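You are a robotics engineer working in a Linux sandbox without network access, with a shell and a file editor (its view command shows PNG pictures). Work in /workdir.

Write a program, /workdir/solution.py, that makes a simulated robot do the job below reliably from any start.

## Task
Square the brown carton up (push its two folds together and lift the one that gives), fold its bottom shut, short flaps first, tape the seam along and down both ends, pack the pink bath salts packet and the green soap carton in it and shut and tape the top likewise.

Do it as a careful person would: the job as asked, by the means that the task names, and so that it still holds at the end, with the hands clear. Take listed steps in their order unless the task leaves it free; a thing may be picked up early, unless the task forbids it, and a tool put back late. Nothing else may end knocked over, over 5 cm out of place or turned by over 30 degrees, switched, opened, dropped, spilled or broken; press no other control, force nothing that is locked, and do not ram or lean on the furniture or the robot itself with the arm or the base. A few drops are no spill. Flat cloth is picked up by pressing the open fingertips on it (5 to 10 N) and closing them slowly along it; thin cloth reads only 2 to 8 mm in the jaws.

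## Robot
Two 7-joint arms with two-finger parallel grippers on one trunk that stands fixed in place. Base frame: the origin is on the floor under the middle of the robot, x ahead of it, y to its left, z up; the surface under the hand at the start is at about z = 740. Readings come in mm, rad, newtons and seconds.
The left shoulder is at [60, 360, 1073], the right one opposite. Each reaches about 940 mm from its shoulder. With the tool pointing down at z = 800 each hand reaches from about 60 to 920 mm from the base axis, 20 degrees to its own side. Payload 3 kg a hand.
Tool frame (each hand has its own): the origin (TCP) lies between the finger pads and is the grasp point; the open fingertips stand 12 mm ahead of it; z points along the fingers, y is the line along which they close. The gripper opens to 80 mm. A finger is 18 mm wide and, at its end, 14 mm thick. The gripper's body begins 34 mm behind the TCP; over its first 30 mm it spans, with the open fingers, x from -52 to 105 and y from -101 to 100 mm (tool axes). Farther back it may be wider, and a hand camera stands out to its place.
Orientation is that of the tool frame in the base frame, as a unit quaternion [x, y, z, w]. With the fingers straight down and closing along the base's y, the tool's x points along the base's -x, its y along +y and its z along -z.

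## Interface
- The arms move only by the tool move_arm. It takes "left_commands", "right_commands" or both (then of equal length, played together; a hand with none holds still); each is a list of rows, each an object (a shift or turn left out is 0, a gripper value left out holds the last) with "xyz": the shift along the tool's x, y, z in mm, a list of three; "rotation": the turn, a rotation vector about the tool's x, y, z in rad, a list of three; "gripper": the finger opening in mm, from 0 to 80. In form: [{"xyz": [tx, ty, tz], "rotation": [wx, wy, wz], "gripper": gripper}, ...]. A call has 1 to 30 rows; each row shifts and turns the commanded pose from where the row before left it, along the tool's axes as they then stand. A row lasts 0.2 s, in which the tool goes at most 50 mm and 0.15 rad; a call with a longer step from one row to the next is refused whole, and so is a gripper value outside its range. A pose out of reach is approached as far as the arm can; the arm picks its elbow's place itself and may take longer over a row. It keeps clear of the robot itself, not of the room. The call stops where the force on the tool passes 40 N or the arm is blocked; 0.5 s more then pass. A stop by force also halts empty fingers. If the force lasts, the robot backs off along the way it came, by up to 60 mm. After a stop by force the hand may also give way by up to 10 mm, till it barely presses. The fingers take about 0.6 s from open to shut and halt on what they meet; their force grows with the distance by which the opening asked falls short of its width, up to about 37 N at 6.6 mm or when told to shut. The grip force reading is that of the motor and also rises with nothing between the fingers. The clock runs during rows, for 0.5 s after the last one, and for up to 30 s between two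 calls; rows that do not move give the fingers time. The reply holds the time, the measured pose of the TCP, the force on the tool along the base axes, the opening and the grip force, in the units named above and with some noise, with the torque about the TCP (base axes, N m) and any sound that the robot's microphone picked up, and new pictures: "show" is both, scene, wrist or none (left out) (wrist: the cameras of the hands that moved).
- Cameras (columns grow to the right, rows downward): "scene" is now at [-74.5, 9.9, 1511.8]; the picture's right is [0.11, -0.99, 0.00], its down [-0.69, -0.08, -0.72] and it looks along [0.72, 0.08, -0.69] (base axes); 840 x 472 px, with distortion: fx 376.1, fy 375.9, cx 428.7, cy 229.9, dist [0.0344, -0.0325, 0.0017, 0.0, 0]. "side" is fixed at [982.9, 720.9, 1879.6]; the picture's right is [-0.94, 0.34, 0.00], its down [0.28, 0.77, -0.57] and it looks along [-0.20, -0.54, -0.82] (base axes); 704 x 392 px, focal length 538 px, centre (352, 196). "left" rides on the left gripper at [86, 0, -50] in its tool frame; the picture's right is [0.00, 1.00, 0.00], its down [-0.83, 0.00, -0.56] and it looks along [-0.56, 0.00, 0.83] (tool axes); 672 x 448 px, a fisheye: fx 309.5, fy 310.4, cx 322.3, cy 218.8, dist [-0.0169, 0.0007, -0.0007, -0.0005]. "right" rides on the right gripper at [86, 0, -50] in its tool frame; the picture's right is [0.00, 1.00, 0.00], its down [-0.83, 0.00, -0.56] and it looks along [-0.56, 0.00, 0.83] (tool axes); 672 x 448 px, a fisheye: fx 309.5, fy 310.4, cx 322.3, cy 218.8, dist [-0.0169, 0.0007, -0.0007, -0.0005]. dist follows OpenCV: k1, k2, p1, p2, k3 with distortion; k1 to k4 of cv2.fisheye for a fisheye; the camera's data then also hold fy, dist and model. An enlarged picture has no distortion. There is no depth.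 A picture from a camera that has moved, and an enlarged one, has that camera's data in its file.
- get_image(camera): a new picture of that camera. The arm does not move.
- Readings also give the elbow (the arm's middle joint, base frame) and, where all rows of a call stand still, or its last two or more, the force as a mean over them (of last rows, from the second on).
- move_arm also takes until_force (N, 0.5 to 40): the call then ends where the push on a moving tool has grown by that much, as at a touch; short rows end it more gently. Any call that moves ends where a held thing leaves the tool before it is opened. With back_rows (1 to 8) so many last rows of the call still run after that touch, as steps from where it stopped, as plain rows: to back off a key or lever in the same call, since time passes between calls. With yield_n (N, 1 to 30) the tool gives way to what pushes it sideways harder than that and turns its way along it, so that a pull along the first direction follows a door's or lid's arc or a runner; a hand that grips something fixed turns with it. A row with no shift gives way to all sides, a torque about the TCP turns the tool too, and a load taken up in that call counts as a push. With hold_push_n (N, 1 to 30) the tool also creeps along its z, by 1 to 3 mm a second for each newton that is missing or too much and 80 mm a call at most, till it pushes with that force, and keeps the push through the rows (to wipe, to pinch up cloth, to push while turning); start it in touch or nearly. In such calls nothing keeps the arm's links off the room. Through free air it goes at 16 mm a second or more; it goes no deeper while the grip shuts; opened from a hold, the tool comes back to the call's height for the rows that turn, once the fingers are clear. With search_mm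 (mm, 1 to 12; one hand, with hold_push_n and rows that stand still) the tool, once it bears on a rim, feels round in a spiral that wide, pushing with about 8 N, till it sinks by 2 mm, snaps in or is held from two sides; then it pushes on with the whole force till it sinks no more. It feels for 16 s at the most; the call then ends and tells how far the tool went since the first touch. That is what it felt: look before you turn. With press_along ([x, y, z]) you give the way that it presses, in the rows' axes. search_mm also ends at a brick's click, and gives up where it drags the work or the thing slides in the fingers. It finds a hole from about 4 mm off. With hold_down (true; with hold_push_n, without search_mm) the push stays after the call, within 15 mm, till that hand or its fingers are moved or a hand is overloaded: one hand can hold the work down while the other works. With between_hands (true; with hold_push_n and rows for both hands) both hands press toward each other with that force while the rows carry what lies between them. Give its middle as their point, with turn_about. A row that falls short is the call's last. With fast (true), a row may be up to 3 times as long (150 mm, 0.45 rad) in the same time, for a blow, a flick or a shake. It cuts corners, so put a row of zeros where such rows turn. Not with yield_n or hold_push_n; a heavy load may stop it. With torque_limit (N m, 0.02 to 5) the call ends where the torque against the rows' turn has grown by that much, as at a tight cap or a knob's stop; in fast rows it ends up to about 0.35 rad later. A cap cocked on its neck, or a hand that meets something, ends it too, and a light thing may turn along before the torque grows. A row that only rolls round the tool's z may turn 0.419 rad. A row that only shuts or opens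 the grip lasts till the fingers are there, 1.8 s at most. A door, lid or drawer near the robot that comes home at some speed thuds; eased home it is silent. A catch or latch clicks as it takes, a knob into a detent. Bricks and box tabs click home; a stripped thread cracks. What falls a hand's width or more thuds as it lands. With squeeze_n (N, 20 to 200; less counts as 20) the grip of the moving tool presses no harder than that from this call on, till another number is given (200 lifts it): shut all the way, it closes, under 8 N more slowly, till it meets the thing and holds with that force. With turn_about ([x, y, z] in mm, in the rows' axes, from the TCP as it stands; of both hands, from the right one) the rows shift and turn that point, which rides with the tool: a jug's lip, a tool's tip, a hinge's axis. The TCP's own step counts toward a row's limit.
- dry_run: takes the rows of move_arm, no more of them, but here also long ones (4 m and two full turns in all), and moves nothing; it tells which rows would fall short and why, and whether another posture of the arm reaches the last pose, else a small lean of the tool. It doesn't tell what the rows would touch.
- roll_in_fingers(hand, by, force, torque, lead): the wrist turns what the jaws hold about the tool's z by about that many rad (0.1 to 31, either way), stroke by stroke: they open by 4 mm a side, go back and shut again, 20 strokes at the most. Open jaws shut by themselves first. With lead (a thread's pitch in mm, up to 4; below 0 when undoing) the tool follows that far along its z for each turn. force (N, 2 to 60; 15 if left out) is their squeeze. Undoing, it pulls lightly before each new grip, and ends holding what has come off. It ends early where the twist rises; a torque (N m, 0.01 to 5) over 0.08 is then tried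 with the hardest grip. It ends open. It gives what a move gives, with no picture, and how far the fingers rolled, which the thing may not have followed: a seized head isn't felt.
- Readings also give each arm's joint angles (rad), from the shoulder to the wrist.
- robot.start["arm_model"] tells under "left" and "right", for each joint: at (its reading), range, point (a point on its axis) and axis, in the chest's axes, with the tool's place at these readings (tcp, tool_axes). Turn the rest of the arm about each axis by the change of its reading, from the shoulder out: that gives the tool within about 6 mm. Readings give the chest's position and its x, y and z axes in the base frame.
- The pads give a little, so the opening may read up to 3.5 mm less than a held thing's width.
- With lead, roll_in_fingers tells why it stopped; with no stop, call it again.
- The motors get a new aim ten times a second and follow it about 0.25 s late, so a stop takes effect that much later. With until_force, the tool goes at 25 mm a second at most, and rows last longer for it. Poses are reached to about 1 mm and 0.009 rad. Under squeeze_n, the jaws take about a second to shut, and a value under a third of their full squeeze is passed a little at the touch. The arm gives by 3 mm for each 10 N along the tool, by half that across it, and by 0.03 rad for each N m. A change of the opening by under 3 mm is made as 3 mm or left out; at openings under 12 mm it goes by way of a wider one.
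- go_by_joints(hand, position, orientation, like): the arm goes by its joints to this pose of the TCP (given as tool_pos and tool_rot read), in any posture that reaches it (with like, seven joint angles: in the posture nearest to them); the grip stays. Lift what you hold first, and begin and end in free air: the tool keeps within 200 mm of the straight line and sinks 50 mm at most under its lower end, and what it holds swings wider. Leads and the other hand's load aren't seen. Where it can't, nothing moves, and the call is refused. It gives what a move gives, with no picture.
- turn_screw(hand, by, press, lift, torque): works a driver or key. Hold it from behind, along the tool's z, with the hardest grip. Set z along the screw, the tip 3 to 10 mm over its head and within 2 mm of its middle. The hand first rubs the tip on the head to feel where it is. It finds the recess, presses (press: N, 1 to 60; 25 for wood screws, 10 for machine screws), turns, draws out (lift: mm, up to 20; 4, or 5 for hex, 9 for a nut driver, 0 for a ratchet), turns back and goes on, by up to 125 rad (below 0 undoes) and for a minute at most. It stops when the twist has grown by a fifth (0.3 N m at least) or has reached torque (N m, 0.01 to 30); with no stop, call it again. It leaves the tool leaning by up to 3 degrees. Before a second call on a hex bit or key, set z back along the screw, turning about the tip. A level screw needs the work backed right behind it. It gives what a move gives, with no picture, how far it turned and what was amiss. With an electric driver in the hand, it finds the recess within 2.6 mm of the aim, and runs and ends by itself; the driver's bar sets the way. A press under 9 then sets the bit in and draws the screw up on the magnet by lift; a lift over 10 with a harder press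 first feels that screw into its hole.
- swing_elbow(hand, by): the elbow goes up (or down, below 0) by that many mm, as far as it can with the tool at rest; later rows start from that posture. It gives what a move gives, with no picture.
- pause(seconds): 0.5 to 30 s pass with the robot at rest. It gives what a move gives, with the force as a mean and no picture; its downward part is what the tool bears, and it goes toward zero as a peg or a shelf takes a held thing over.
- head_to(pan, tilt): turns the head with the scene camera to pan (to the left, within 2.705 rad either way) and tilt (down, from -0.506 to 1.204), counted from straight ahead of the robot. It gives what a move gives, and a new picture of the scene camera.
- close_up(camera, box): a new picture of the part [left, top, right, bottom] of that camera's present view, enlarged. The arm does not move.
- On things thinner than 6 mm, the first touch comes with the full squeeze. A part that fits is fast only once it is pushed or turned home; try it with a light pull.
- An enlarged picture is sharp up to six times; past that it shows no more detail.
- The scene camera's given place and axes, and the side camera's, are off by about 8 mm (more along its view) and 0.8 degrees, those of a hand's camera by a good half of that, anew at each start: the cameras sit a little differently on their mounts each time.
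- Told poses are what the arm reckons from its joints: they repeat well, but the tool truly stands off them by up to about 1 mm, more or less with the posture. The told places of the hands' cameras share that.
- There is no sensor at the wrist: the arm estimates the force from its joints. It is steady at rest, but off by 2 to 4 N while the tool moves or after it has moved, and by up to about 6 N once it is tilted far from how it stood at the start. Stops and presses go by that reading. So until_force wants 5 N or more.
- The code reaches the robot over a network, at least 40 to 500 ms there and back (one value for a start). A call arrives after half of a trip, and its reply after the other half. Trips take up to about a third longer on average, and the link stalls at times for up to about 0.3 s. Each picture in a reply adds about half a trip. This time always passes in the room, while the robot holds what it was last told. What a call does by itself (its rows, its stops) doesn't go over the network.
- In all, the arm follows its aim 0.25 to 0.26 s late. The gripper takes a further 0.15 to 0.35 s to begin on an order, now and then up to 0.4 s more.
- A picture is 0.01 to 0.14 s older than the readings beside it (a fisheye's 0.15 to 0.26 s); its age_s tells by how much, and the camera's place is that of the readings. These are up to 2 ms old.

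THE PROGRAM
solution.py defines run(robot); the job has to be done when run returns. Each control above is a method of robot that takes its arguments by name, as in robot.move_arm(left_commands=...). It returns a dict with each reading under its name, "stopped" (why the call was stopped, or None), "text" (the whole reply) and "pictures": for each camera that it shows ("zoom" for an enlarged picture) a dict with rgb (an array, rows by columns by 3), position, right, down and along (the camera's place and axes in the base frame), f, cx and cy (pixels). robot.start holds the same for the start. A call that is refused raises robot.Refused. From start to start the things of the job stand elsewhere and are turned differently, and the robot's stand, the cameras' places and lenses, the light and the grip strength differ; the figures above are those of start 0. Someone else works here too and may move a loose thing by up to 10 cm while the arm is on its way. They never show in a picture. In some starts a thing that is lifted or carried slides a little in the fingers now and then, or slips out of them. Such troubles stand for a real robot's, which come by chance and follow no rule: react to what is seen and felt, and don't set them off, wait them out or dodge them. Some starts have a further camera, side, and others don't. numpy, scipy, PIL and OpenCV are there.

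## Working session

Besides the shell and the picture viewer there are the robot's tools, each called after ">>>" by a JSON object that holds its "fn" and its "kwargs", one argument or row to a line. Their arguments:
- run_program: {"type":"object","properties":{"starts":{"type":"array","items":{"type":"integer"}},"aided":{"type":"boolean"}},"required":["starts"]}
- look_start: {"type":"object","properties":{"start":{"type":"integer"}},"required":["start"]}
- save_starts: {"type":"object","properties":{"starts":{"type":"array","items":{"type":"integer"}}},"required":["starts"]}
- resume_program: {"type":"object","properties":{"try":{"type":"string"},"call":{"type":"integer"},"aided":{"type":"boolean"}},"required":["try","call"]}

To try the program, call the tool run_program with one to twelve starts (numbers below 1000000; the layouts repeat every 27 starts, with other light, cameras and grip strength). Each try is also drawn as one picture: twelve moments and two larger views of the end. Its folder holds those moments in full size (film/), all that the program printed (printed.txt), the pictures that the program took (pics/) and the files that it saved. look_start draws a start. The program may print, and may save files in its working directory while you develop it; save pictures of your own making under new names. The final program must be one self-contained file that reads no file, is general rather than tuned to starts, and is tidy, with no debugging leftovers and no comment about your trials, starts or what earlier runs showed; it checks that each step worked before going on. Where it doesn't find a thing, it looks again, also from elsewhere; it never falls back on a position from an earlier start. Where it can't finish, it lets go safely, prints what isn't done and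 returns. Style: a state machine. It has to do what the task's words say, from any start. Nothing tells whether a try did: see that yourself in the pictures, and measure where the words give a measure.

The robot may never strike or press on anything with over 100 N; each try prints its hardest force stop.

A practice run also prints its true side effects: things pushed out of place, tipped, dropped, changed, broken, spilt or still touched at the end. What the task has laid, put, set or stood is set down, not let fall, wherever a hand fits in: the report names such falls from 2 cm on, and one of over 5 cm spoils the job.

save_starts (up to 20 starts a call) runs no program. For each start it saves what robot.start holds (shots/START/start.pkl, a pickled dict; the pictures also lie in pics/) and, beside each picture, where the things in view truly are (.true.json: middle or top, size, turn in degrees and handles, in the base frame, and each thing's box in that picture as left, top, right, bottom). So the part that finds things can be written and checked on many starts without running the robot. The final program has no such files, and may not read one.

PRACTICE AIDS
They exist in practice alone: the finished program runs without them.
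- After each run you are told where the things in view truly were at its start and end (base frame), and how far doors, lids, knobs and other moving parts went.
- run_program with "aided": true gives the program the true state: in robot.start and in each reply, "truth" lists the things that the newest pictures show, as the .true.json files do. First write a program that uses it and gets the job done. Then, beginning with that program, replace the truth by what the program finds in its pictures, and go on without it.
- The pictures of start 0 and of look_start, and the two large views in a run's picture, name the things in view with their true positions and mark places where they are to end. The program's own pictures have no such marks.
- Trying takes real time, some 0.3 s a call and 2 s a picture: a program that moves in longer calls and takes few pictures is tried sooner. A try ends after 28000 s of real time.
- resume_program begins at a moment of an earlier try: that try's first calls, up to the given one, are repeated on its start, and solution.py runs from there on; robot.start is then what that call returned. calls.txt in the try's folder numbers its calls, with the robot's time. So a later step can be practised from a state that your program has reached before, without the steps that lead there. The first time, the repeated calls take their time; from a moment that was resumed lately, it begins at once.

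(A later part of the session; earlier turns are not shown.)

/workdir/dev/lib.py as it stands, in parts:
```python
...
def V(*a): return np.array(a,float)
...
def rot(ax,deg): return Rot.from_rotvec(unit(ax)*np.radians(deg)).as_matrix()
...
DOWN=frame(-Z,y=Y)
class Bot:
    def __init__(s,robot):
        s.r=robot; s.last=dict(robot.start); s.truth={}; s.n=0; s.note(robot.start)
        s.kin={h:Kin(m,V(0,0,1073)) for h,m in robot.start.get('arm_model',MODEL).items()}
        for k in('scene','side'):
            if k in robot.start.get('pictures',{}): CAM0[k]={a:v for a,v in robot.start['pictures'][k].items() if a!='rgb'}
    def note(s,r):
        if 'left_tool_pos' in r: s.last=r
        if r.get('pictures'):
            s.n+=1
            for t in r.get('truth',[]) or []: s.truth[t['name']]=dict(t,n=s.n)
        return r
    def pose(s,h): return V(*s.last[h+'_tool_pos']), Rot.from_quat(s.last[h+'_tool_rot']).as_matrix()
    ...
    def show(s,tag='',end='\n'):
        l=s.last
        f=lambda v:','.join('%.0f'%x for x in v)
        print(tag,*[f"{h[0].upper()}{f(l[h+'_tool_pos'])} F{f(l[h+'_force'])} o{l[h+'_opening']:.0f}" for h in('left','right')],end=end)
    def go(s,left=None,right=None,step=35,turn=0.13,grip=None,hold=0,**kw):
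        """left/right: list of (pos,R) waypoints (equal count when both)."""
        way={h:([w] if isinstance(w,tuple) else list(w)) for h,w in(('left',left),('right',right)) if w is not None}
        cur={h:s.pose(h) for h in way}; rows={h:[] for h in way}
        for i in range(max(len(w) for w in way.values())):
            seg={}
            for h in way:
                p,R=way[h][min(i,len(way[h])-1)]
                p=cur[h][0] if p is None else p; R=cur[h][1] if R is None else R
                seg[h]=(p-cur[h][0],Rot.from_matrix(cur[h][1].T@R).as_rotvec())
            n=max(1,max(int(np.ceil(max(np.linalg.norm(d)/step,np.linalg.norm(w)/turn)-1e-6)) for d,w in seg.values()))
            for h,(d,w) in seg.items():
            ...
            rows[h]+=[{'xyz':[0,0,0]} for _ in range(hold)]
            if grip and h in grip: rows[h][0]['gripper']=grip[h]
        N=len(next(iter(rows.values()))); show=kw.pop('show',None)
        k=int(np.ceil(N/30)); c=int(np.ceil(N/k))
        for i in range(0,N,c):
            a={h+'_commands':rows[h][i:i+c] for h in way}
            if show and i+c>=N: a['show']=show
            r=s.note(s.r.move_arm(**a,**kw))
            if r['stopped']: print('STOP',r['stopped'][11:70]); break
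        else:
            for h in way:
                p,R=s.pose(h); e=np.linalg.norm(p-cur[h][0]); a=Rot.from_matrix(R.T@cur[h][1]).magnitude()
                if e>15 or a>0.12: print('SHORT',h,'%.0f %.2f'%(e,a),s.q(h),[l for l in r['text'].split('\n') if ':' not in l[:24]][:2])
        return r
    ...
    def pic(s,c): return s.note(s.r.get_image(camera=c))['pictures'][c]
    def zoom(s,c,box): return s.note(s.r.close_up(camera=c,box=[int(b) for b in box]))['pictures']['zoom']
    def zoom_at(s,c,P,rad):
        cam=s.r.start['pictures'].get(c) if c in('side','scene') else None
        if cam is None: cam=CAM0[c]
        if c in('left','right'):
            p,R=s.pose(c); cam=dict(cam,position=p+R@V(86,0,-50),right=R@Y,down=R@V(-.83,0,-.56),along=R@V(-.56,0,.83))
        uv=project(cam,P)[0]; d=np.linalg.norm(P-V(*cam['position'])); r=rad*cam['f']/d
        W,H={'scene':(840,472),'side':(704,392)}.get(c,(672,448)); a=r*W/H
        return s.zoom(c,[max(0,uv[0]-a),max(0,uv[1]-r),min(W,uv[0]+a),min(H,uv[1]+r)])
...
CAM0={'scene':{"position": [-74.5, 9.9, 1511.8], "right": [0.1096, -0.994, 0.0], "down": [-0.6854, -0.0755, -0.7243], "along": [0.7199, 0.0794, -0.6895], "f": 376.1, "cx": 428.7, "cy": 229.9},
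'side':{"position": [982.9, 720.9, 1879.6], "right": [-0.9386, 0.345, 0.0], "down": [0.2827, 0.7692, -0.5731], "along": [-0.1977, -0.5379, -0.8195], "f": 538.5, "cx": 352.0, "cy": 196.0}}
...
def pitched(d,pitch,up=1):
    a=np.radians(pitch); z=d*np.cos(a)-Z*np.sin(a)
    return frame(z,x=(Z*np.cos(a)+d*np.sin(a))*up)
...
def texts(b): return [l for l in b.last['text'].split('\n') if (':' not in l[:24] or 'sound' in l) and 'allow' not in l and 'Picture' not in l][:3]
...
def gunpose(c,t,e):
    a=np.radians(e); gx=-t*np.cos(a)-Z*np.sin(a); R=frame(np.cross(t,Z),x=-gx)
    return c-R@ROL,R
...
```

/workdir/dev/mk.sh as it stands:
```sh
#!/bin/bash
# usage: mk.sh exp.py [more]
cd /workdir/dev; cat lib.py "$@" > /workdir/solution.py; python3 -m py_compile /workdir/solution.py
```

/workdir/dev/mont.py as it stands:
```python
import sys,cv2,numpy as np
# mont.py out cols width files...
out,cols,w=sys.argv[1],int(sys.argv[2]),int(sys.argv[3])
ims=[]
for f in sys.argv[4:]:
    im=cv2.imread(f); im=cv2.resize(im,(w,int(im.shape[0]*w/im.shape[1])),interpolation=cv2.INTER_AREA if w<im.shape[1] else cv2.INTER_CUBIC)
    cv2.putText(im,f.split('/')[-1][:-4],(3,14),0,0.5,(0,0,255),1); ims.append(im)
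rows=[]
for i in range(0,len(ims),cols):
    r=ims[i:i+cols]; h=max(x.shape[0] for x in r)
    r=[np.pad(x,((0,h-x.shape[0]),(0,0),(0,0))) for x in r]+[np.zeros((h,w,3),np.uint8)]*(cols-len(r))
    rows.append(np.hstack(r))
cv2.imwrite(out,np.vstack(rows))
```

>>> {"fn": "resume_program", "kwargs": {
  "try": "026_start2",
  "call": 178,
  "aided": true
}}

```text
start 2: the program ran to its end; ended at 385 s after 23 calls; force stops 0; side effects: carton back bottom is still touched; tape gun is still touched; picture: runs/027_start2/film.png
truly, at the start (base frame, mm): brown carton middle [705.0, -175.0, 742.0], turned -90.0 degrees; pink bath salts packet middle [881.0, 32.0, 761.0], turned -58.0 degrees; brown carton inside top [660.0, -175.0, 818.0], turned -90.0 degrees; green soap carton middle [578.0, 64.0, 756.0], turned 20.0 degrees; brown carton back bottom flap middle [616.0, -325.0, 751.0], turned to 0.0 degrees (shut 90.0, open 0.0); brown carton right bottom flap middle [620.0, -355.0, 744.0], turned to -0.0 degrees (shut 90.0, open 0.0); brown carton back wall middle [705.0, -325.0, 751.0], turned to 178.0 degrees (shut 90.0, open 0.0); brown carton front bottom flap middle [616.0, -175.0, 742.0], turned to 0.0 degrees (shut 90.0, open 0.0); brown carton back top flap middle [794.0, -325.0, 751.0], turned to 0.0 degrees (shut 90.0, open 0.0); brown carton left bottom flap middle [620.0, -145.0, 748.0], turned to 0.0 degrees (shut 90.0, open 0.0); brown carton left wall middle [705.0, -145.0, 748.0], turned to 2.0 degrees (shut 90.0, open 0.0); brown carton front top flap middle [794.0, -175.0, 742.0], turned to 0.0 degrees (shut 90.0, open 0.0); brown carton left top flap middle [790.0, -145.0, 748.0], turned to 0.0 degrees (shut 90.0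, open 0.0); red tape gun middle [744.0, -586.0, 769.0], turned 10.0 degrees
truly, at the end (base frame, mm): brown carton middle [670.0, -268.0, 866.0], turned -17.0 degrees; pink bath salts packet middle [881.0, 32.0, 761.0], turned -58.0 degrees; brown carton inside top [692.0, -195.0, 911.0], turned -17.0 degrees; green soap carton middle [578.0, 64.0, 756.0], turned 20.0 degrees; brown carton back bottom flap middle [706.0, -159.0, 918.0], turned to 88.9 degrees (shut 90.0, open 0.0); red tape gun middle [522.0, -142.0, 1016.0], turned -21.0 degrees; brown carton back wall middle [717.0, -122.0, 866.0], turned to 91.1 degrees (shut 90.0, open 0.0); brown carton left bottom flap middle [627.0, -176.0, 913.0], turned to 89.6 degrees (shut 90.0, open 0.0); brown carton right bottom flap middle [759.0, -215.0, 913.0], turned to 89.6 degrees (shut 90.0, open 0.0); brown carton front bottom flap middle [681.0, -232.0, 918.0], turned to 88.9 degrees (shut 90.0, open 0.0); brown carton left wall middle [591.0, -164.0, 866.0], turned to 88.9 degrees (shut 90.0, open 0.0); brown carton right wall middle [796.0, -226.0, 866.0], turned to 88.9 degrees (shut 90.0, open 0.0); brown carton back top flap middle [717.0, -124.0, 778.0], turned to 2.1 degrees (shut 90.0, open 0.0); brown carton left top flap middle [591.0, -164.0, 781.0], turned to -0.0 degrees (shut 90.0, open 0.0); brown carton front top flap middle [670.0, -269.0, 778.0], turned to -0.2 degrees (shut 90.0, open 0.0); carton leaflet middle [1069.0, -250.0, 873.0], turned -90.0 degrees
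truly, parts that move: brown carton back bottom flap turns from 90 (shut) to 0 (open) degrees: 0 at the start, 0 to 88.9 on the way, 88.9 at the end; brown carton right bottom flap turns from 90 (shut) to 0 (open) degrees: -0 at the start, -0 to 89.6 on the way, 89.6 at the end; brown carton back wall turns from 90 (shut) to 0 (open) degrees: 178 at the start, 91.1 to 178 on the way, 91.1 at the end; brown carton front bottom flap turns from 90 (shut) to 0 (open) degrees: 0 at the start, 0 to 89 on the way, 88.9 at the end; brown carton back top flap turns from 90 (shut) to 0 (open) degrees: 0 at the start, 0 to 2.1 on the way, 2.1 at the end; brown carton left bottom flap turns from 90 (shut) to 0 (open) degrees: 0 at the start, 0 to 89.6 on the way, 89.6 at the end; brown carton left wall turns from 90 (shut) to 0 (open) degrees: 2 at the start, 2 to 88.9 on the way, 88.9 at the end; brown carton front top flap turns from 90 (shut) to 0 (open) degrees: 0 at the start, -0.3 to 0.6 on the way, -0.2 at the end
hold2 L706,-133,933 F0,-0,10 o60 R719,-205,1114 F2,-1,13 o22[0.12, 0.37, 0.28] []  C 639,-262,866 y-19 t90 in 664,-190,911 wall 89 91 b:90 90 89 89 t:-0 -0 1 1
end L706,-133,933 F0,-1,10 o60 R450,-113,1056 F1,-4,5 o22[-0.07, -0.28, 0.42] []  C 640,-262,866 y-19 t90 in 664,-189,911 wall 89 91 b:90 90 89 89 t:-0 -0? 0 2
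corner L707,-133,933 F0,-0,10 o60 R434,-106,1046 F-1,-3,0 o22[0.3, 0.46, 0.39] []  C 640,-262,866 y-19 t90 in 664,-189,911 wall 89 91 b:90 90 89 89 t:-0 -0? 0 2
down L706,-133,933 F1,-0,9 o60 R434,-106,1003 F-8,-1,17 o25[-0.32, -1.27, 0.26] []  C 670,-268,866 y-17 t90 in 692,-195,911 wall 89 91 b:90 90 89 89 t:-0 -0? -0 2
45 L707,-133,933 F0,-0,11 o60 R459,-117,1010 F0,-4,0 o23[0.12, 0.3, 0.32] []  C 670,-268,866 y-17 t90 in 692,-195,911 wall 89 91 b:90 90 89 89 t:-0 -0? -0 2
55 L707,-133,933 F1,0,10 o60 R482,-124,1033 F1,-2,-2 o22[0.46, 0.05, 0.3] []  C 670,-268,866 y-17 t90 in 692,-195,911 wall 89 91 b:90 90 89 89 t:-0 -0? -0 2
65 L707,-133,933 F0,0,10 o60 R506,-132,1044 F-0,-5,1 o22[0.13, 0.25, 0.21] []  C 670,-268,866 y-17 t90 in 692,-195,911 wall 89 91 b:90 90 89 89 t:-0 -0? -0 2
75 L707,-133,933 F0,0,10 o60 R531,-141,1049 F-1,-3,0 o22[0.13, 0.21, 0.12] []  C 670,-268,866 y-17 t90 in 692,-195,911 wall 89 91 b:90 90 89 89 t:-0 -0? -0 2
away L707,-133,933 F1,1,10 o60 R496,-129,1048 F0,-3,-0 o22[0.28, 0.14, 0.39] []  C 670,-268,866 y-17 t90 in 692,-195,911 wall 89 91 b:90 90 89 89 t:-0 -0? -0 2
```

```bash
cd /workdir && python3 dev/mont.py /tmp/m.png 3 500 $(ls runs/027_start2/pics/*zoom.png | tail -9)
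```

```text
(no output)
```

View /tmp/m.png

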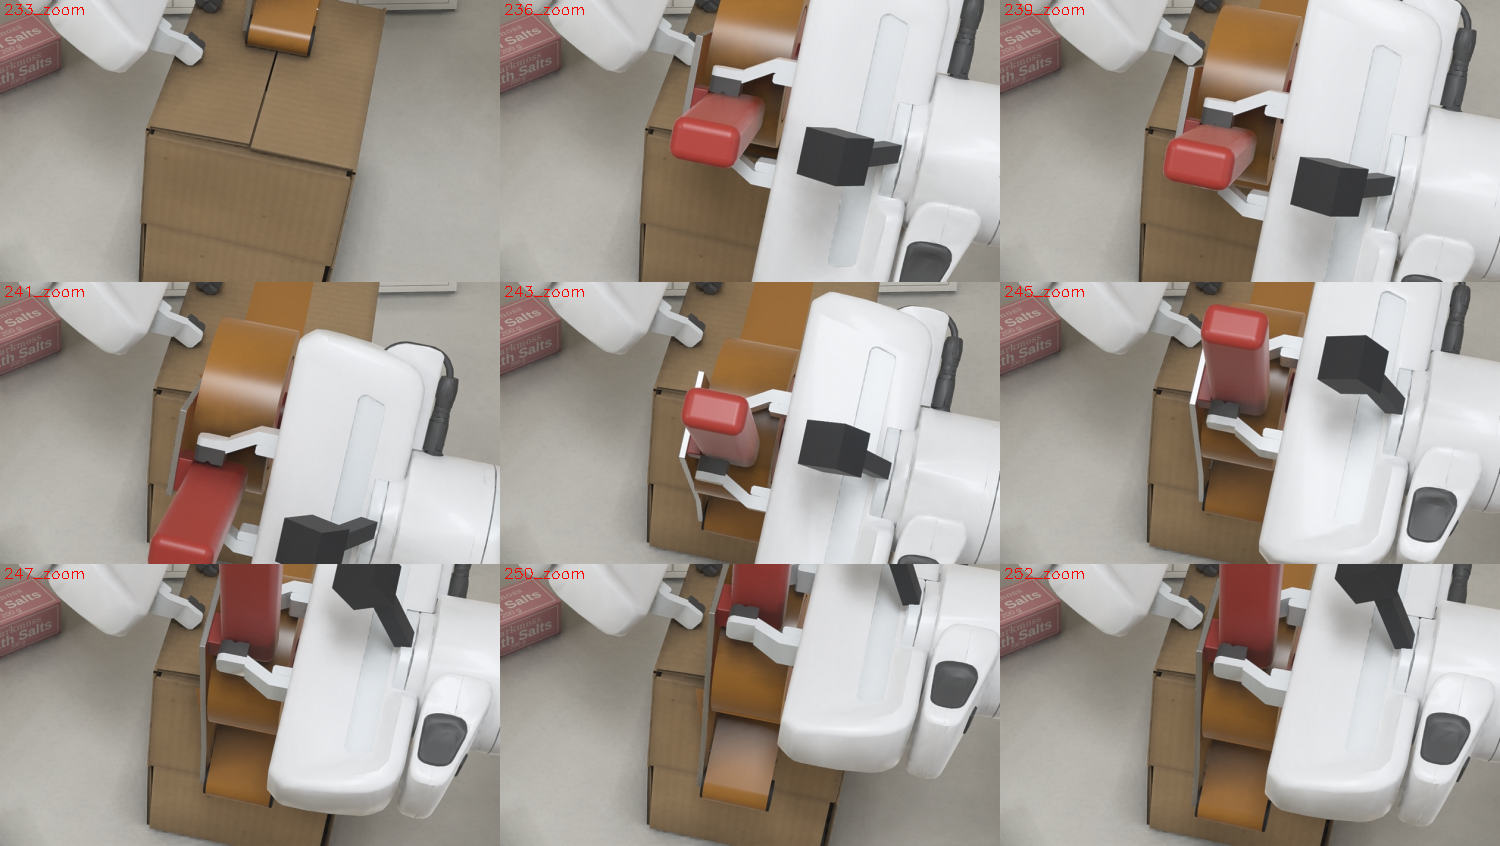

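```bash
cd /workdir && cat > dev/e16.py <<'EOF'
def run(robot):
    b=Bot(robot); b.note(robot.pause(seconds=0.5))
    for k in('scene','side'): CAM0[k]={a:v for a,v in b.pic(k).items() if a!='rgb'}
    C=V(665,-190,920); t=-rot(Z,-19)@X; d=np.cross(t,Z)
    def st(k):
        b.show(k,''); print(b.last['right_wrist_torque'],texts(b),end=' '); b.zoom_at('left',C+t*110-Z*5,65); print(b.truth['brown carton inside']['top'],b.truth['red tape gun']['centre'])
    G=lambda s,z,e:gunpose(C+t*s+Z*z,t,e)
    R=pitched(-d,8); k=R@V(-9,0,9)
    L=lambda z:(C+d*70+t*65+Z*z-k,R)
    b.go(left=L(25),grip={'left':20}); b.go(left=L(-5),step=5,hold=2); b.show('hold2')
    b.go(right=[G(40,10,60),G(100,9,35)],step=6,hold=2); st('end')
    b.go(right=[G(110,8,35),G(116,2,35),G(117,-5,35)],step=3,hold=2); st('corner')
    for z in(-12,-20,-30,-42):
        b.go(right=G(117,z,35),step=4,hold=2); st(z)
EOF
dev/mk.sh kin.py e16.py
```

```text
(no output)
```

>>> {"fn": "resume_program", "kwargs": {
  "try": "026_start2",
  "call": 178,
  "aided": true
}}

```text
start 2: the program ran to its end; ended at 375 s after 18 calls; force stops 0; side effects: carton back bottom is still touched; tape gun is still touched; picture: runs/028_start2/film.png
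truly, at the start (base frame, mm): brown carton middle [705.0, -175.0, 742.0], turned -90.0 degrees; pink bath salts packet middle [881.0, 32.0, 761.0], turned -58.0 degrees; brown carton inside top [660.0, -175.0, 818.0], turned -90.0 degrees; green soap carton middle [578.0, 64.0, 756.0], turned 20.0 degrees; brown carton back bottom flap middle [616.0, -325.0, 751.0], turned to 0.0 degrees (shut 90.0, open 0.0); brown carton right bottom flap middle [620.0, -355.0, 744.0], turned to -0.0 degrees (shut 90.0, open 0.0); brown carton back wall middle [705.0, -325.0, 751.0], turned to 178.0 degrees (shut 90.0, open 0.0); brown carton front bottom flap middle [616.0, -175.0, 742.0], turned to 0.0 degrees (shut 90.0, open 0.0); brown carton back top flap middle [794.0, -325.0, 751.0], turned to 0.0 degrees (shut 90.0, open 0.0); brown carton left bottom flap middle [620.0, -145.0, 748.0], turned to 0.0 degrees (shut 90.0, open 0.0); brown carton left wall middle [705.0, -145.0, 748.0], turned to 2.0 degrees (shut 90.0, open 0.0); brown carton front top flap middle [794.0, -175.0, 742.0], turned to 0.0 degrees (shut 90.0, open 0.0); brown carton left top flap middle [790.0, -145.0, 748.0], turned to 0.0 degrees (shut 90.0, open 0.0); red tape gun middle [744.0, -586.0, 769.0], turned 10.0 degrees
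truly, at the end (base frame, mm): brown carton middle [667.0, -267.0, 866.0], turned -16.0 degrees; pink bath salts packet middle [881.0, 32.0, 761.0], turned -58.0 degrees; brown carton inside top [688.0, -193.0, 911.0], turned -16.0 degrees; green soap carton middle [578.0, 64.0, 756.0], turned 20.0 degrees; red tape gun middle [470.0, -124.0, 1011.0], turned -19.0 degrees; brown carton left bottom flap middle [623.0, -176.0, 913.0], turned to 89.6 degrees (shut 90.0, open 0.0); brown carton back bottom flap middle [701.0, -157.0, 918.0], turned to 88.8 degrees (shut 90.0, open 0.0); brown carton left wall middle [586.0, -164.0, 866.0], turned to 88.9 degrees (shut 90.0, open 0.0); brown carton back wall middle [711.0, -120.0, 866.0], turned to 91.1 degrees (shut 90.0, open 0.0); brown carton front bottom flap middle [677.0, -231.0, 918.0], turned to 88.9 degrees (shut 90.0, open 0.0); brown carton left top flap middle [586.0, -164.0, 781.0], turned to -0.0 degrees (shut 90.0, open 0.0); brown carton right bottom flap middle [755.0, -212.0, 913.0], turned to 89.6 degrees (shut 90.0, open 0.0); brown carton back top flap middle [711.0, -121.0, 778.0], turned to 1.3 degrees (shut 90.0, open 0.0); brown carton right wall middle [792.0, -223.0, 866.0], turned to 88.9 degrees (shut 90.0, open 0.0); brown carton front top flap middle [667.0, -267.0, 778.0], turned to 0.1 degrees (shut 90.0, open 0.0); brown carton right top flap middle [792.0, -223.0, 781.0], turned to -0.0 degrees (shut 90.0, open 0.0)
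truly, parts that move: brown carton back bottom flap turns from 90 (shut) to 0 (open) degrees: 0 at the start, 0 to 88.9 on the way, 88.8 at the end; brown carton right bottom flap turns from 90 (shut) to 0 (open) degrees: -0 at the start, -0 to 89.6 on the way, 89.6 at the end; brown carton back wall turns from 90 (shut) to 0 (open) degrees: 178 at the start, 91.1 to 178 on the way, 91.1 at the end; brown carton front bottom flap turns from 90 (shut) to 0 (open) degrees: 0 at the start, 0 to 89 on the way, 88.9 at the end; brown carton back top flap turns from 90 (shut) to 0 (open) degrees: 0 at the start, 0 to 1.8 on the way, 1.3 at the end; brown carton left bottom flap turns from 90 (shut) to 0 (open) degrees: 0 at the start, 0 to 89.6 on the way, 89.6 at the end; brown carton left wall turns from 90 (shut) to 0 (open) degrees: 2 at the start, 2 to 88.9 on the way, 88.9 at the end; brown carton front top flap turns from 90 (shut) to 0 (open) degrees: 0 at the start, -0.1 to 0.7 on the way, 0.1 at the end
hold2 L630,-96,929 F-0,-0,7 o20 R719,-205,1114 F2,-1,13 o22
end L630,-96,929 F1,-1,7 o20 R451,-112,1056 F0,-4,4 o22[0.08, -0.48, 0.4] [] [664.0, -189.0, 911.0] [489.0, -129.0, 1050.0]
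corner L630,-96,929 F1,-1,7 o20 R433,-107,1047 F-1,-3,1 o22[0.23, 0.46, 0.44] [] [664.0, -189.0, 911.0] [472.0, -124.0, 1037.0]
-12 L630,-96,929 F0,-0,7 o20 R434,-108,1040 F-1,-3,2 o22[0.16, 0.17, 0.27] [] [669.0, -190.0, 911.0] [473.0, -124.0, 1032.0]
-20 L629,-96,929 F0,-1,6 o20 R432,-106,1036 F-8,-1,15 o22[-0.22, -0.63, 0.21] [] [671.0, -190.0, 911.0] [471.0, -123.0, 1028.0]
-30 L629,-96,929 F0,-0,6 o20 R434,-107,1022 F-7,-1,17 o24[-0.29, -1.1, 0.24] [] [682.0, -192.0, 911.0] [472.0, -123.0, 1019.0]
-42 L629,-96,929 F1,0,7 o20 R433,-107,1011 F-7,-0,17 o26[-0.33, -1.45, 0.4] [] [688.0, -193.0, 911.0] [470.0, -124.0, 1011.0]
```

```bash
cd /workdir && python3 dev/mont.py /tmp/m.png 3 500 $(ls runs/028_start2/pics/*zoom.png | tail -6)
```

```text
(no output)
```

View /tmp/m.png

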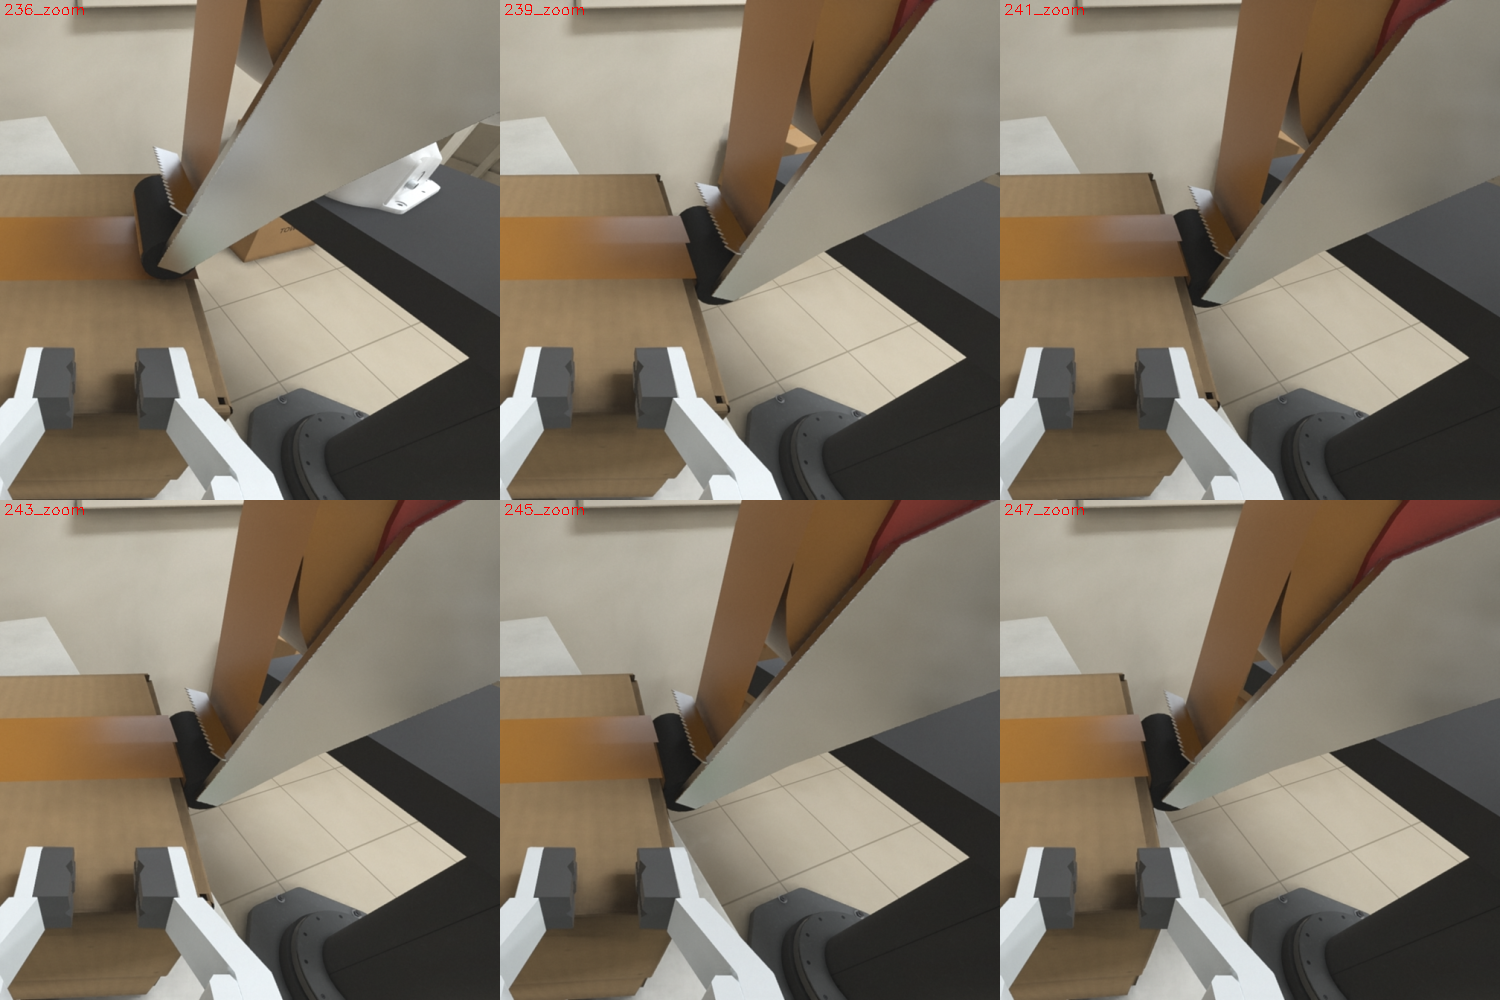

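```bash
cd /workdir && cat > /tmp/t2.py <<'EOF'
import json,glob
exec(open('/workdir/dev/lib.py').read())
C=V(664.3,-189.5,920); t=-rot(Z,-19)@X; d=np.cross(t,Z)
fs=sorted(glob.glob('/workdir/runs/028_start2/pics/*zoom.json'))[-6:]
def ray(c,u,v): return V(*c['along'])+V(*c['right'])*(u-c['cx'])/c['f']+V(*c['down'])*(v-c['cy'])/c['f']
k=672/500
for f,tip,edge in zip(fs,[(170,266),(220,294),(210,295),(206,298),(186,300),(171,300)],[(196,279),(197,278),(190,277),(183,277),(163,277),(149,279)]):
    c=json.load(open(f)); o=V(*c['position'])
    r=ray(c,tip[0]*k,tip[1]*k); P=o+r*((29-(o-C)@d)/(r@d))
    r=ray(c,edge[0]*k,edge[1]*k); Q=o+r*((919.5-o[2])/r[2])
    print('roller s %.1f z %.1f'%((P-C)@t,P[2]),' tape end s %.1f lat %.1f'%((Q-C)@t,(Q-C)@d))
EOF
python3 /tmp/t2.py; f=$(ls runs/028_start2/pics/*zoom.png | tail -5 | head -1); g=$(ls runs/028_start2/pics/*zoom.png | tail -1); python3 -c "
import cv2,numpy as np
a=[cv2.resize(cv2.imread(f)[220:480,150:410],None,fx=2.6,fy=2.6,interpolation=cv2.INTER_CUBIC) for f in('$f','$g')]
cv2.imwrite('/tmp/m.png',np.hstack(a))"
```

```text
roller s 92.3 z 931.6  tape end s 106.7 lat 25.9
roller s 119.7 z 912.2  tape end s 108.1 lat 25.3
roller s 114.3 z 911.6  tape end s 104.3 lat 24.6
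roller s 113.9 z 908.9  tape end s 101.8 lat 24.8
roller s 103.8 z 907.6  tape end s 91.8 lat 24.7
roller s 96.5 z 907.8  tape end s 85.1 lat 25.8
```

View /tmp/m.png

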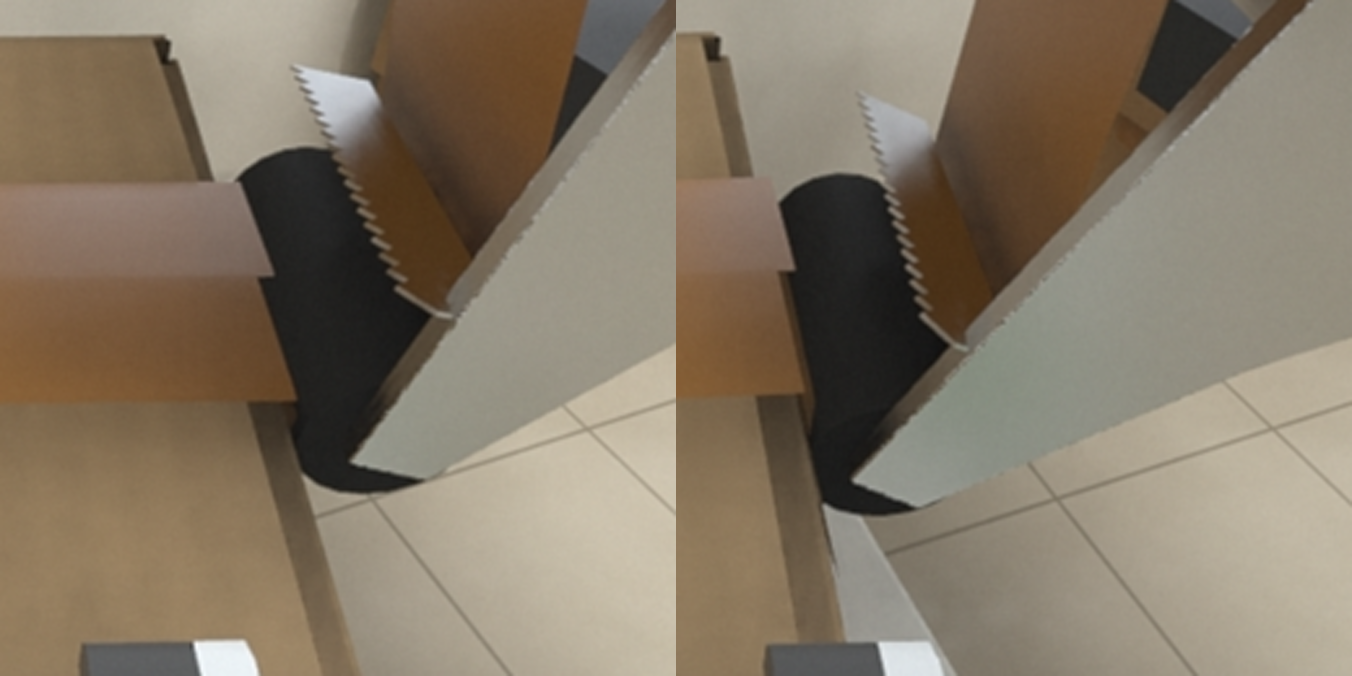

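```bash
cd /workdir && python3 - <<'EOF'
s=open('dev/lib.py').read()
s=s.replace("s.truth={}; s.n=0;","s.truth={}; s.n=0; s.cmd={};")
s=s.replace("cur={h:s.pose(h) for h in way}; rows","cur={h:s.cmd.get(h) or s.pose(h) for h in way}; rows")
s=s.replace("""            if r['stopped']: print('STOP',r['stopped'][11:70]); break
        else:
            for h in way:
""","""            if r['stopped']: print('STOP',r['stopped'][11:70]); s.cmd={}; break
        else:
            for h in way:
                s.cmd[h]=None if h+' hand out of reach' in r['text'] or kw.get('hold_push_n') or kw.get('yield_n') else cur[h]
""")
open('dev/lib.py','w').write(s)
EOF
cat > dev/e16.py <<'EOF'
def run(robot):
    b=Bot(robot); b.note(robot.pause(seconds=0.5))
    for k in('scene','side'): CAM0[k]={a:v for a,v in b.pic(k).items() if a!='rgb'}
    C=V(664.3,-189.5,920); t=-rot(Z,-19)@X; d=np.cross(t,Z)
    p,R=b.pose('right'); b.cmd['right']=(p-Z*4,R)
    def st(k):
        b.show(k,''); print(b.last['right_wrist_torque'],texts(b),end=' '); b.zoom_at('left',C+t*115-Z*20,65); print(b.truth['brown carton inside']['top'],b.truth['red tape gun']['centre'])
    G=lambda s,z,e:gunpose(C+t*s+Z*z,t,e)
    R=pitched(-d,8); k=R@V(-9,0,9)
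    L=lambda z:(C+d*70+t*118+Z*z-k,R)
    b.go(left=L(25),grip={'left':80}); b.go(left=L(-6),step=5,hold=2); b.show('hold2')
    b.go(right=[G(40,10,60),G(102,9,35)],step=6,hold=2); st('end')
    b.go(right=[G(112,9,35),G(121,2,35),G(125,-8,35)],step=3,hold=2); st('corner')
    for z in(-25,-55):
        b.go(right=G(125,z,35),step=4,hold=2); st(z)
    b.go(right=G(117,-55,35),step=3,hold=2); st('press')
    b.go(right=G(126,-55,35),step=3,hold=2); st('off')
EOF
dev/mk.sh kin.py e16.py
```

```text
(no output)
```

>>> {"fn": "resume_program", "kwargs": {
  "try": "026_start2",
  "call": 178,
  "aided": true
}}

```text
start 2: the program ran to its end; ended at 378 s after 18 calls; force stops 0; side effects: carton back bottom is still touched; tape gun is still touched; picture: runs/029_start2/film.png
truly, at the start (base frame, mm): brown carton middle [705.0, -175.0, 742.0], turned -90.0 degrees; pink bath salts packet middle [881.0, 32.0, 761.0], turned -58.0 degrees; brown carton inside top [660.0, -175.0, 818.0], turned -90.0 degrees; green soap carton middle [578.0, 64.0, 756.0], turned 20.0 degrees; brown carton back bottom flap middle [616.0, -325.0, 751.0], turned to 0.0 degrees (shut 90.0, open 0.0); brown carton right bottom flap middle [620.0, -355.0, 744.0], turned to -0.0 degrees (shut 90.0, open 0.0); brown carton back wall middle [705.0, -325.0, 751.0], turned to 178.0 degrees (shut 90.0, open 0.0); brown carton front bottom flap middle [616.0, -175.0, 742.0], turned to 0.0 degrees (shut 90.0, open 0.0); brown carton back top flap middle [794.0, -325.0, 751.0], turned to 0.0 degrees (shut 90.0, open 0.0); brown carton left bottom flap middle [620.0, -145.0, 748.0], turned to 0.0 degrees (shut 90.0, open 0.0); brown carton left wall middle [705.0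, -145.0, 748.0], turned to 2.0 degrees (shut 90.0, open 0.0); brown carton front top flap middle [794.0, -175.0, 742.0], turned to 0.0 degrees (shut 90.0, open 0.0); brown carton left top flap middle [790.0, -145.0, 748.0], turned to 0.0 degrees (shut 90.0, open 0.0); red tape gun middle [744.0, -586.0, 769.0], turned 10.0 degrees
truly, at the end (base frame, mm): brown carton middle [644.0, -262.0, 866.0], turned -18.0 degrees; pink bath salts packet middle [881.0, 32.0, 761.0], turned -58.0 degrees; brown carton inside top [667.0, -189.0, 911.0], turned -18.0 degrees; green soap carton middle [578.0, 64.0, 756.0], turned 20.0 degrees; red tape gun middle [464.0, -121.0, 986.0], turned -19.0 degrees; brown carton left bottom flap middle [603.0, -169.0, 913.0], turned to 89.6 degrees (shut 90.0, open 0.0); brown carton left wall middle [567.0, -157.0, 866.0], turned to 88.9 degrees (shut 90.0, open 0.0); brown carton back bottom flap middle [681.0, -153.0, 918.0], turned to 88.8 degrees (shut 90.0, open 0.0); brown carton back wall middle [693.0, -116.0, 866.0], turned to 91.1 degrees (shut 90.0, open 0.0); brown carton front bottom flap middle [655.0, -226.0, 918.0], turned to 88.9 degrees (shut 90.0, open 0.0); brown carton left top flap middle [567.0, -157.0, 781.0], turned to -0.0 degrees (shut 90.0, open 0.0); brown carton back top flap middle [693.0, -117.0, 778.0], turned to 1.2 degrees (shut 90.0, open 0.0); brown carton right bottom flap middle [734.0, -209.0, 913.0], turned to 89.6 degrees (shut 90.0, open 0.0); brown carton right wall middle [770.0, -221.0, 866.0], turned to 88.9 degrees (shut 90.0, open 0.0); brown carton front top flap middle [644.0, -262.0, 778.0], turned to 0.2 degrees (shut 90.0, open 0.0); brown carton right top flap middle [770.0, -222.0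, 782.0], turned to -0.0 degrees (shut 90.0, open 0.0)
truly, parts that move: brown carton back bottom flap turns from 90 (shut) to 0 (open) degrees: 0 at the start, 0 to 88.9 on the way, 88.8 at the end; brown carton right bottom flap turns from 90 (shut) to 0 (open) degrees: -0 at the start, -0 to 89.6 on the way, 89.6 at the end; brown carton back wall turns from 90 (shut) to 0 (open) degrees: 178 at the start, 91.1 to 178 on the way, 91.1 at the end; brown carton front bottom flap turns from 90 (shut) to 0 (open) degrees: 0 at the start, 0 to 88.9 on the way, 88.9 at the end; brown carton back top flap turns from 90 (shut) to 0 (open) degrees: 0 at the start, 0 to 1.6 on the way, 1.2 at the end; brown carton left bottom flap turns from 90 (shut) to 0 (open) degrees: 0 at the start, 0 to 89.6 on the way, 89.6 at the end; brown carton left wall turns from 90 (shut) to 0 (open) degrees: 2 at the start, 2 to 88.9 on the way, 88.9 at the end; brown carton front top flap turns from 90 (shut) to 0 (open) degrees: 0 at the start, 0 to 0.6 on the way, 0.2 at the end
hold2 L580,-77,928 F-1,0,9 o80 R719,-205,1114 F1,-1,12 o22
end L580,-77,928 F-1,0,9 o80 R447,-112,1060 F2,-4,6 o22[-0.09, -0.33, 0.47] [] [664.0, -189.0, 911.0] [486.0, -129.0, 1052.0]
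corner L580,-77,928 F-1,-0,9 o80 R426,-105,1043 F1,-1,1 o22[0.1, 0.34, 0.36] [] [664.0, -189.0, 911.0] [465.0, -121.0, 1034.0]
-25 L580,-77,928 F-1,-0,9 o80 R426,-105,1025 F-1,-3,1 o22[0.09, 0.3, 0.21] [] [664.0, -189.0, 911.0] [464.0, -122.0, 1017.0]
-55 L580,-77,928 F-1,-0,9 o80 R427,-105,994 F0,-3,1 o22[0.05, 0.27, 0.37] [] [664.0, -189.0, 911.0] [466.0, -122.0, 986.0]
press L580,-77,928 F-1,-0,9 o80 R433,-107,994 F-4,-1,1 o22[0.17, 0.71, 0.2] [] [667.0, -189.0, 911.0] [471.0, -124.0, 985.0]
off L580,-77,928 F-1,-0,9 o80 R426,-105,995 F2,-5,1 o22[0.19, 0.24, 0.47] [] [667.0, -189.0, 911.0] [464.0, -121.0, 986.0]
```

```bash
cd /workdir && python3 dev/mont.py /tmp/m.png 3 500 $(ls runs/029_start2/pics/*zoom.png | tail -6)
```

```text
(no output)
```

View /tmp/m.png

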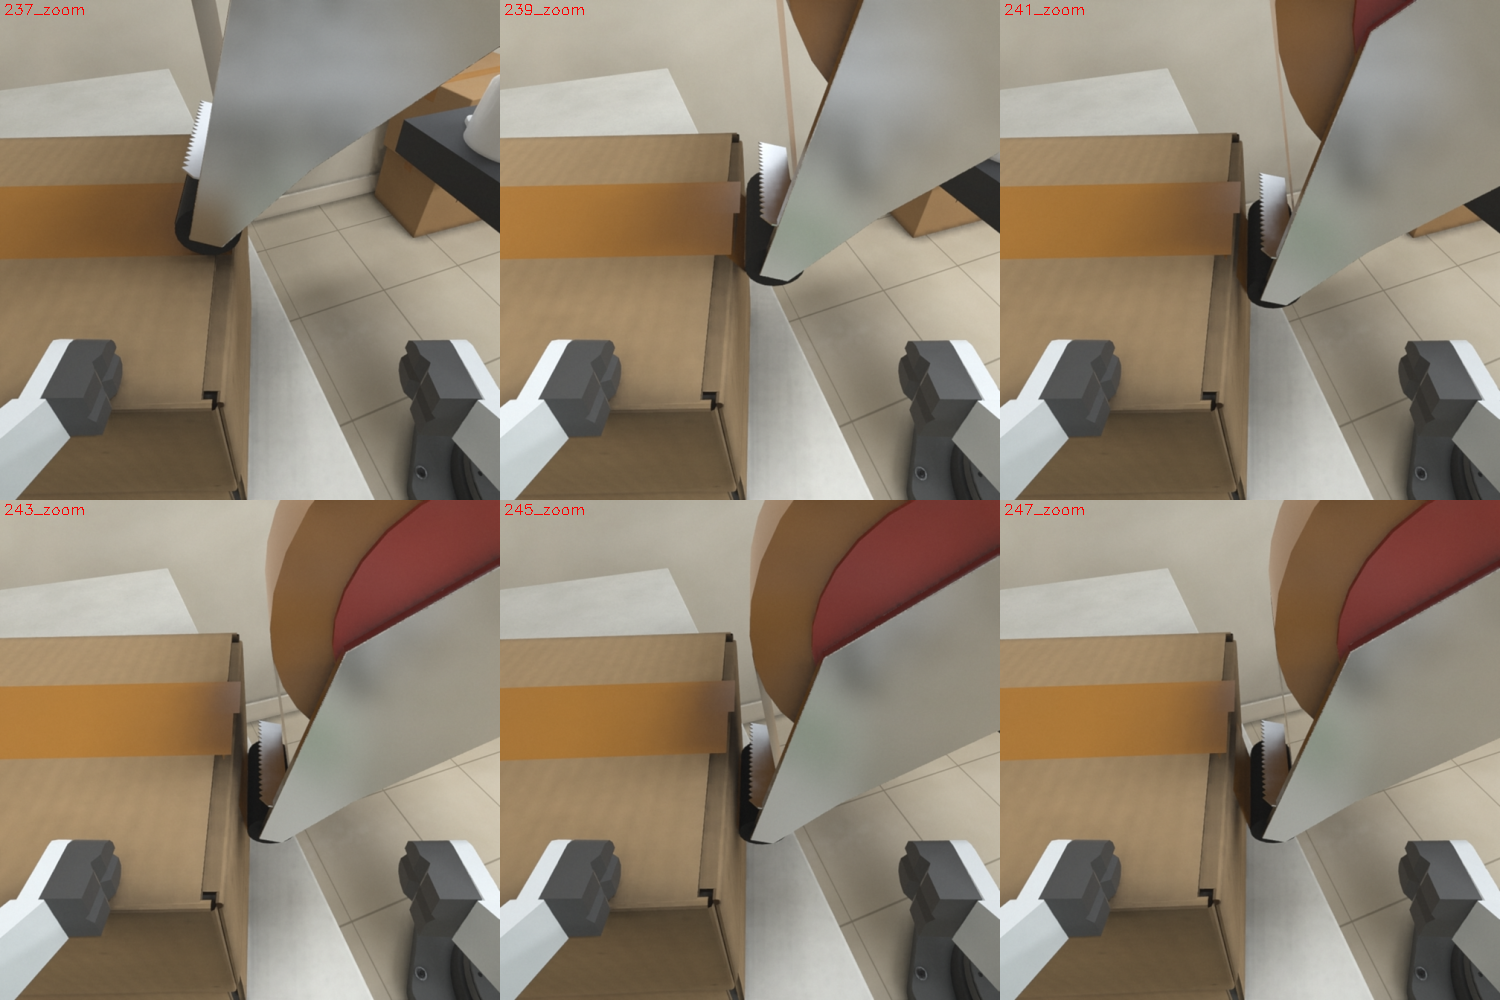

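```bash
cd /workdir
cat > dev/e17.py <<'EOF'
def run(robot):
    b=Bot(robot); b.note(robot.pause(seconds=0.5))
    for k in('scene','side'): CAM0[k]={a:v for a,v in b.pic(k).items() if a!='rgb'}
    C=V(667,-190,920); t=-rot(Z,-19)@X; d=np.cross(t,Z)
    def st(k):
        b.show(k,''); print(b.last['right_wrist_torque'],texts(b),end=' '); b.zoom_at('left',C+t*115-Z*40,45); print(b.truth['brown carton inside']['top'],b.truth['red tape gun']['centre'])
    G=lambda s,z,e:gunpose(C+t*s+Z*z,t,e)
    for e in (50,60,70,80):
        a=np.radians(e); s=108.3+max(12,-11*np.cos(a)+25*np.sin(a))-2
        b.go(right=G(s,-55,e),step=8,turn=0.05,hold=2); st(e)
    b.go(right=G(145,-55,80),step=4,hold=2); st('off')
    b.go(right=G(180,-30,80),step=4,hold=2); st('off')
    b.zoom_at('scene',C+t*108-Z*30,80)
EOF
dev/mk.sh kin.py e17.py
```

```text
(no output)
```

>>> {"fn": "resume_program", "kwargs": {
  "try": "029_start2",
  "call": 196,
  "aided": true
}}

```text
start 2: the program ran to its end; ended at 398 s after 16 calls; force stops 0; side effects: carton back bottom is still touched; tape gun is still touched; picture: runs/030_start2/film.png
truly, at the start (base frame, mm): brown carton middle [705.0, -175.0, 742.0], turned -90.0 degrees; pink bath salts packet middle [881.0, 32.0, 761.0], turned -58.0 degrees; brown carton inside top [660.0, -175.0, 818.0], turned -90.0 degrees; green soap carton middle [578.0, 64.0, 756.0], turned 20.0 degrees; brown carton back bottom flap middle [616.0, -325.0, 751.0], turned to 0.0 degrees (shut 90.0, open 0.0); brown carton right bottom flap middle [620.0, -355.0, 744.0], turned to -0.0 degrees (shut 90.0, open 0.0); brown carton back wall middle [705.0, -325.0, 751.0], turned to 178.0 degrees (shut 90.0, open 0.0); brown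 carton front bottom flap middle [616.0, -175.0, 742.0], turned to 0.0 degrees (shut 90.0, open 0.0); brown carton back top flap middle [794.0, -325.0, 751.0], turned to 0.0 degrees (shut 90.0, open 0.0); brown carton left bottom flap middle [620.0, -145.0, 748.0], turned to 0.0 degrees (shut 90.0, open 0.0); brown carton left wall middle [705.0, -145.0, 748.0], turned to 2.0 degrees (shut 90.0, open 0.0); brown carton front top flap middle [794.0, -175.0, 742.0], turned to 0.0 degrees (shut 90.0, open 0.0); brown carton left top flap middle [790.0, -145.0, 748.0], turned to 0.0 degrees (shut 90.0, open 0.0); red tape gun middle [744.0, -586.0, 769.0], turned 10.0 degrees
truly, at the end (base frame, mm): brown carton middle [674.0, -267.0, 866.0], turned -12.0 degrees; pink bath salts packet middle [881.0, 32.0, 761.0], turned -58.0 degrees; brown carton inside top [690.0, -192.0, 911.0], turned -12.0 degrees; green soap carton middle [578.0, 64.0, 756.0], turned 20.0 degrees; red tape gun middle [521.0, -141.0, 1038.0], turned -16.0 degrees; brown carton left wall middle [587.0, -170.0, 866.0], turned to 88.9 degrees (shut 90.0, open 0.0); brown carton left bottom flap middle [624.0, -178.0, 913.0], turned to 89.6 degrees (shut 90.0, open 0.0); brown carton back bottom flap middle [701.0, -155.0, 918.0], turned to 88.7 degrees (shut 90.0, open 0.0); brown carton back wall middle [709.0, -117.0, 866.0], turned to 91.1 degrees (shut 90.0, open 0.0); brown carton left top flap middle [587.0, -170.0, 781.0], turned to -0.0 degrees (shut 90.0, open 0.0); brown carton front bottom flap middle [682.0, -230.0, 918.0], turned to 88.9 degrees (shut 90.0, open 0.0); brown carton back top flap middle [709.0, -117.0, 778.0], turned to 0.0 degrees (shut 90.0, open 0.0); brown carton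 right bottom flap middle [759.0, -206.0, 913.0], turned to 89.6 degrees (shut 90.0, open 0.0); brown carton front top flap middle [674.0, -267.0, 778.0], turned to 0.5 degrees (shut 90.0, open 0.0); brown carton right wall middle [796.0, -215.0, 866.0], turned to 88.9 degrees (shut 90.0, open 0.0); brown carton right top flap middle [796.0, -215.0, 782.0], turned to -0.0 degrees (shut 90.0, open 0.0)
truly, parts that move: brown carton back bottom flap turns from 90 (shut) to 0 (open) degrees: 0 at the start, 0 to 88.9 on the way, 88.7 at the end; brown carton right bottom flap turns from 90 (shut) to 0 (open) degrees: -0 at the start, -0 to 89.6 on the way, 89.6 at the end; brown carton back wall turns from 90 (shut) to 0 (open) degrees: 178 at the start, 91.1 to 178 on the way, 91.1 at the end; brown carton front bottom flap turns from 90 (shut) to 0 (open) degrees: 0 at the start, 0 to 88.9 on the way, 88.9 at the end; brown carton back top flap turns from 90 (shut) to 0 (open) degrees: 0 at the start, 0 to 1.6 on the way, 0 at the end; brown carton left bottom flap turns from 90 (shut) to 0 (open) degrees: 0 at the start, 0 to 89.6 on the way, 89.6 at the end; brown carton left wall turns from 90 (shut) to 0 (open) degrees: 2 at the start, 2 to 88.9 on the way, 88.9 at the end; brown carton front top flap turns from 90 (shut) to 0 (open) degrees: 0 at the start, 0 to 0.6 on the way, 0.5 at the end
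50 L580,-77,928 F-0,-1,9 o80 R470,-119,1026 F-4,-3,-1 o22[0.38, 0.63, 0.16] [] [668.0, -189.0, 911.0] [505.0, -135.0, 1006.0]
60 L580,-77,928 F-1,-0,9 o80 R494,-128,1040 F-4,-3,1 o22[0.37, 0.64, 0.23] [] [669.0, -189.0, 911.0] [525.0, -142.0, 1013.0]
70 L580,-77,928 F-1,-0,9 o80 R520,-137,1048 F-6,-1,6 o22[0.04, 0.53, 0.17] [] [678.0, -190.0, 911.0] [547.0, -149.0, 1016.0]
80 L580,-77,928 F-0,0,9 o80 R548,-145,1052 F-4,-0,7 o22[0.25, 0.54, 0.27] [] [690.0, -192.0, 911.0] [569.0, -156.0, 1016.0]
off L580,-77,928 F-0,0,9 o80 R533,-141,1050 F2,-3,-1 o22[0.32, 0.08, 0.47] [] [690.0, -192.0, 911.0] [554.0, -152.0, 1013.0]
off L580,-77,928 F0,1,9 o80 R500,-130,1075 F3,-3,-3 o22[0.35, 0.08, 0.45] [] [690.0, -192.0, 911.0] [521.0, -141.0, 1038.0]
```

```bash
cd /workdir && python3 dev/mont.py /tmp/m.png 4 400 $(ls runs/030_start2/pics/*zoom.png | tail -7)
```

```text
(no output)
```

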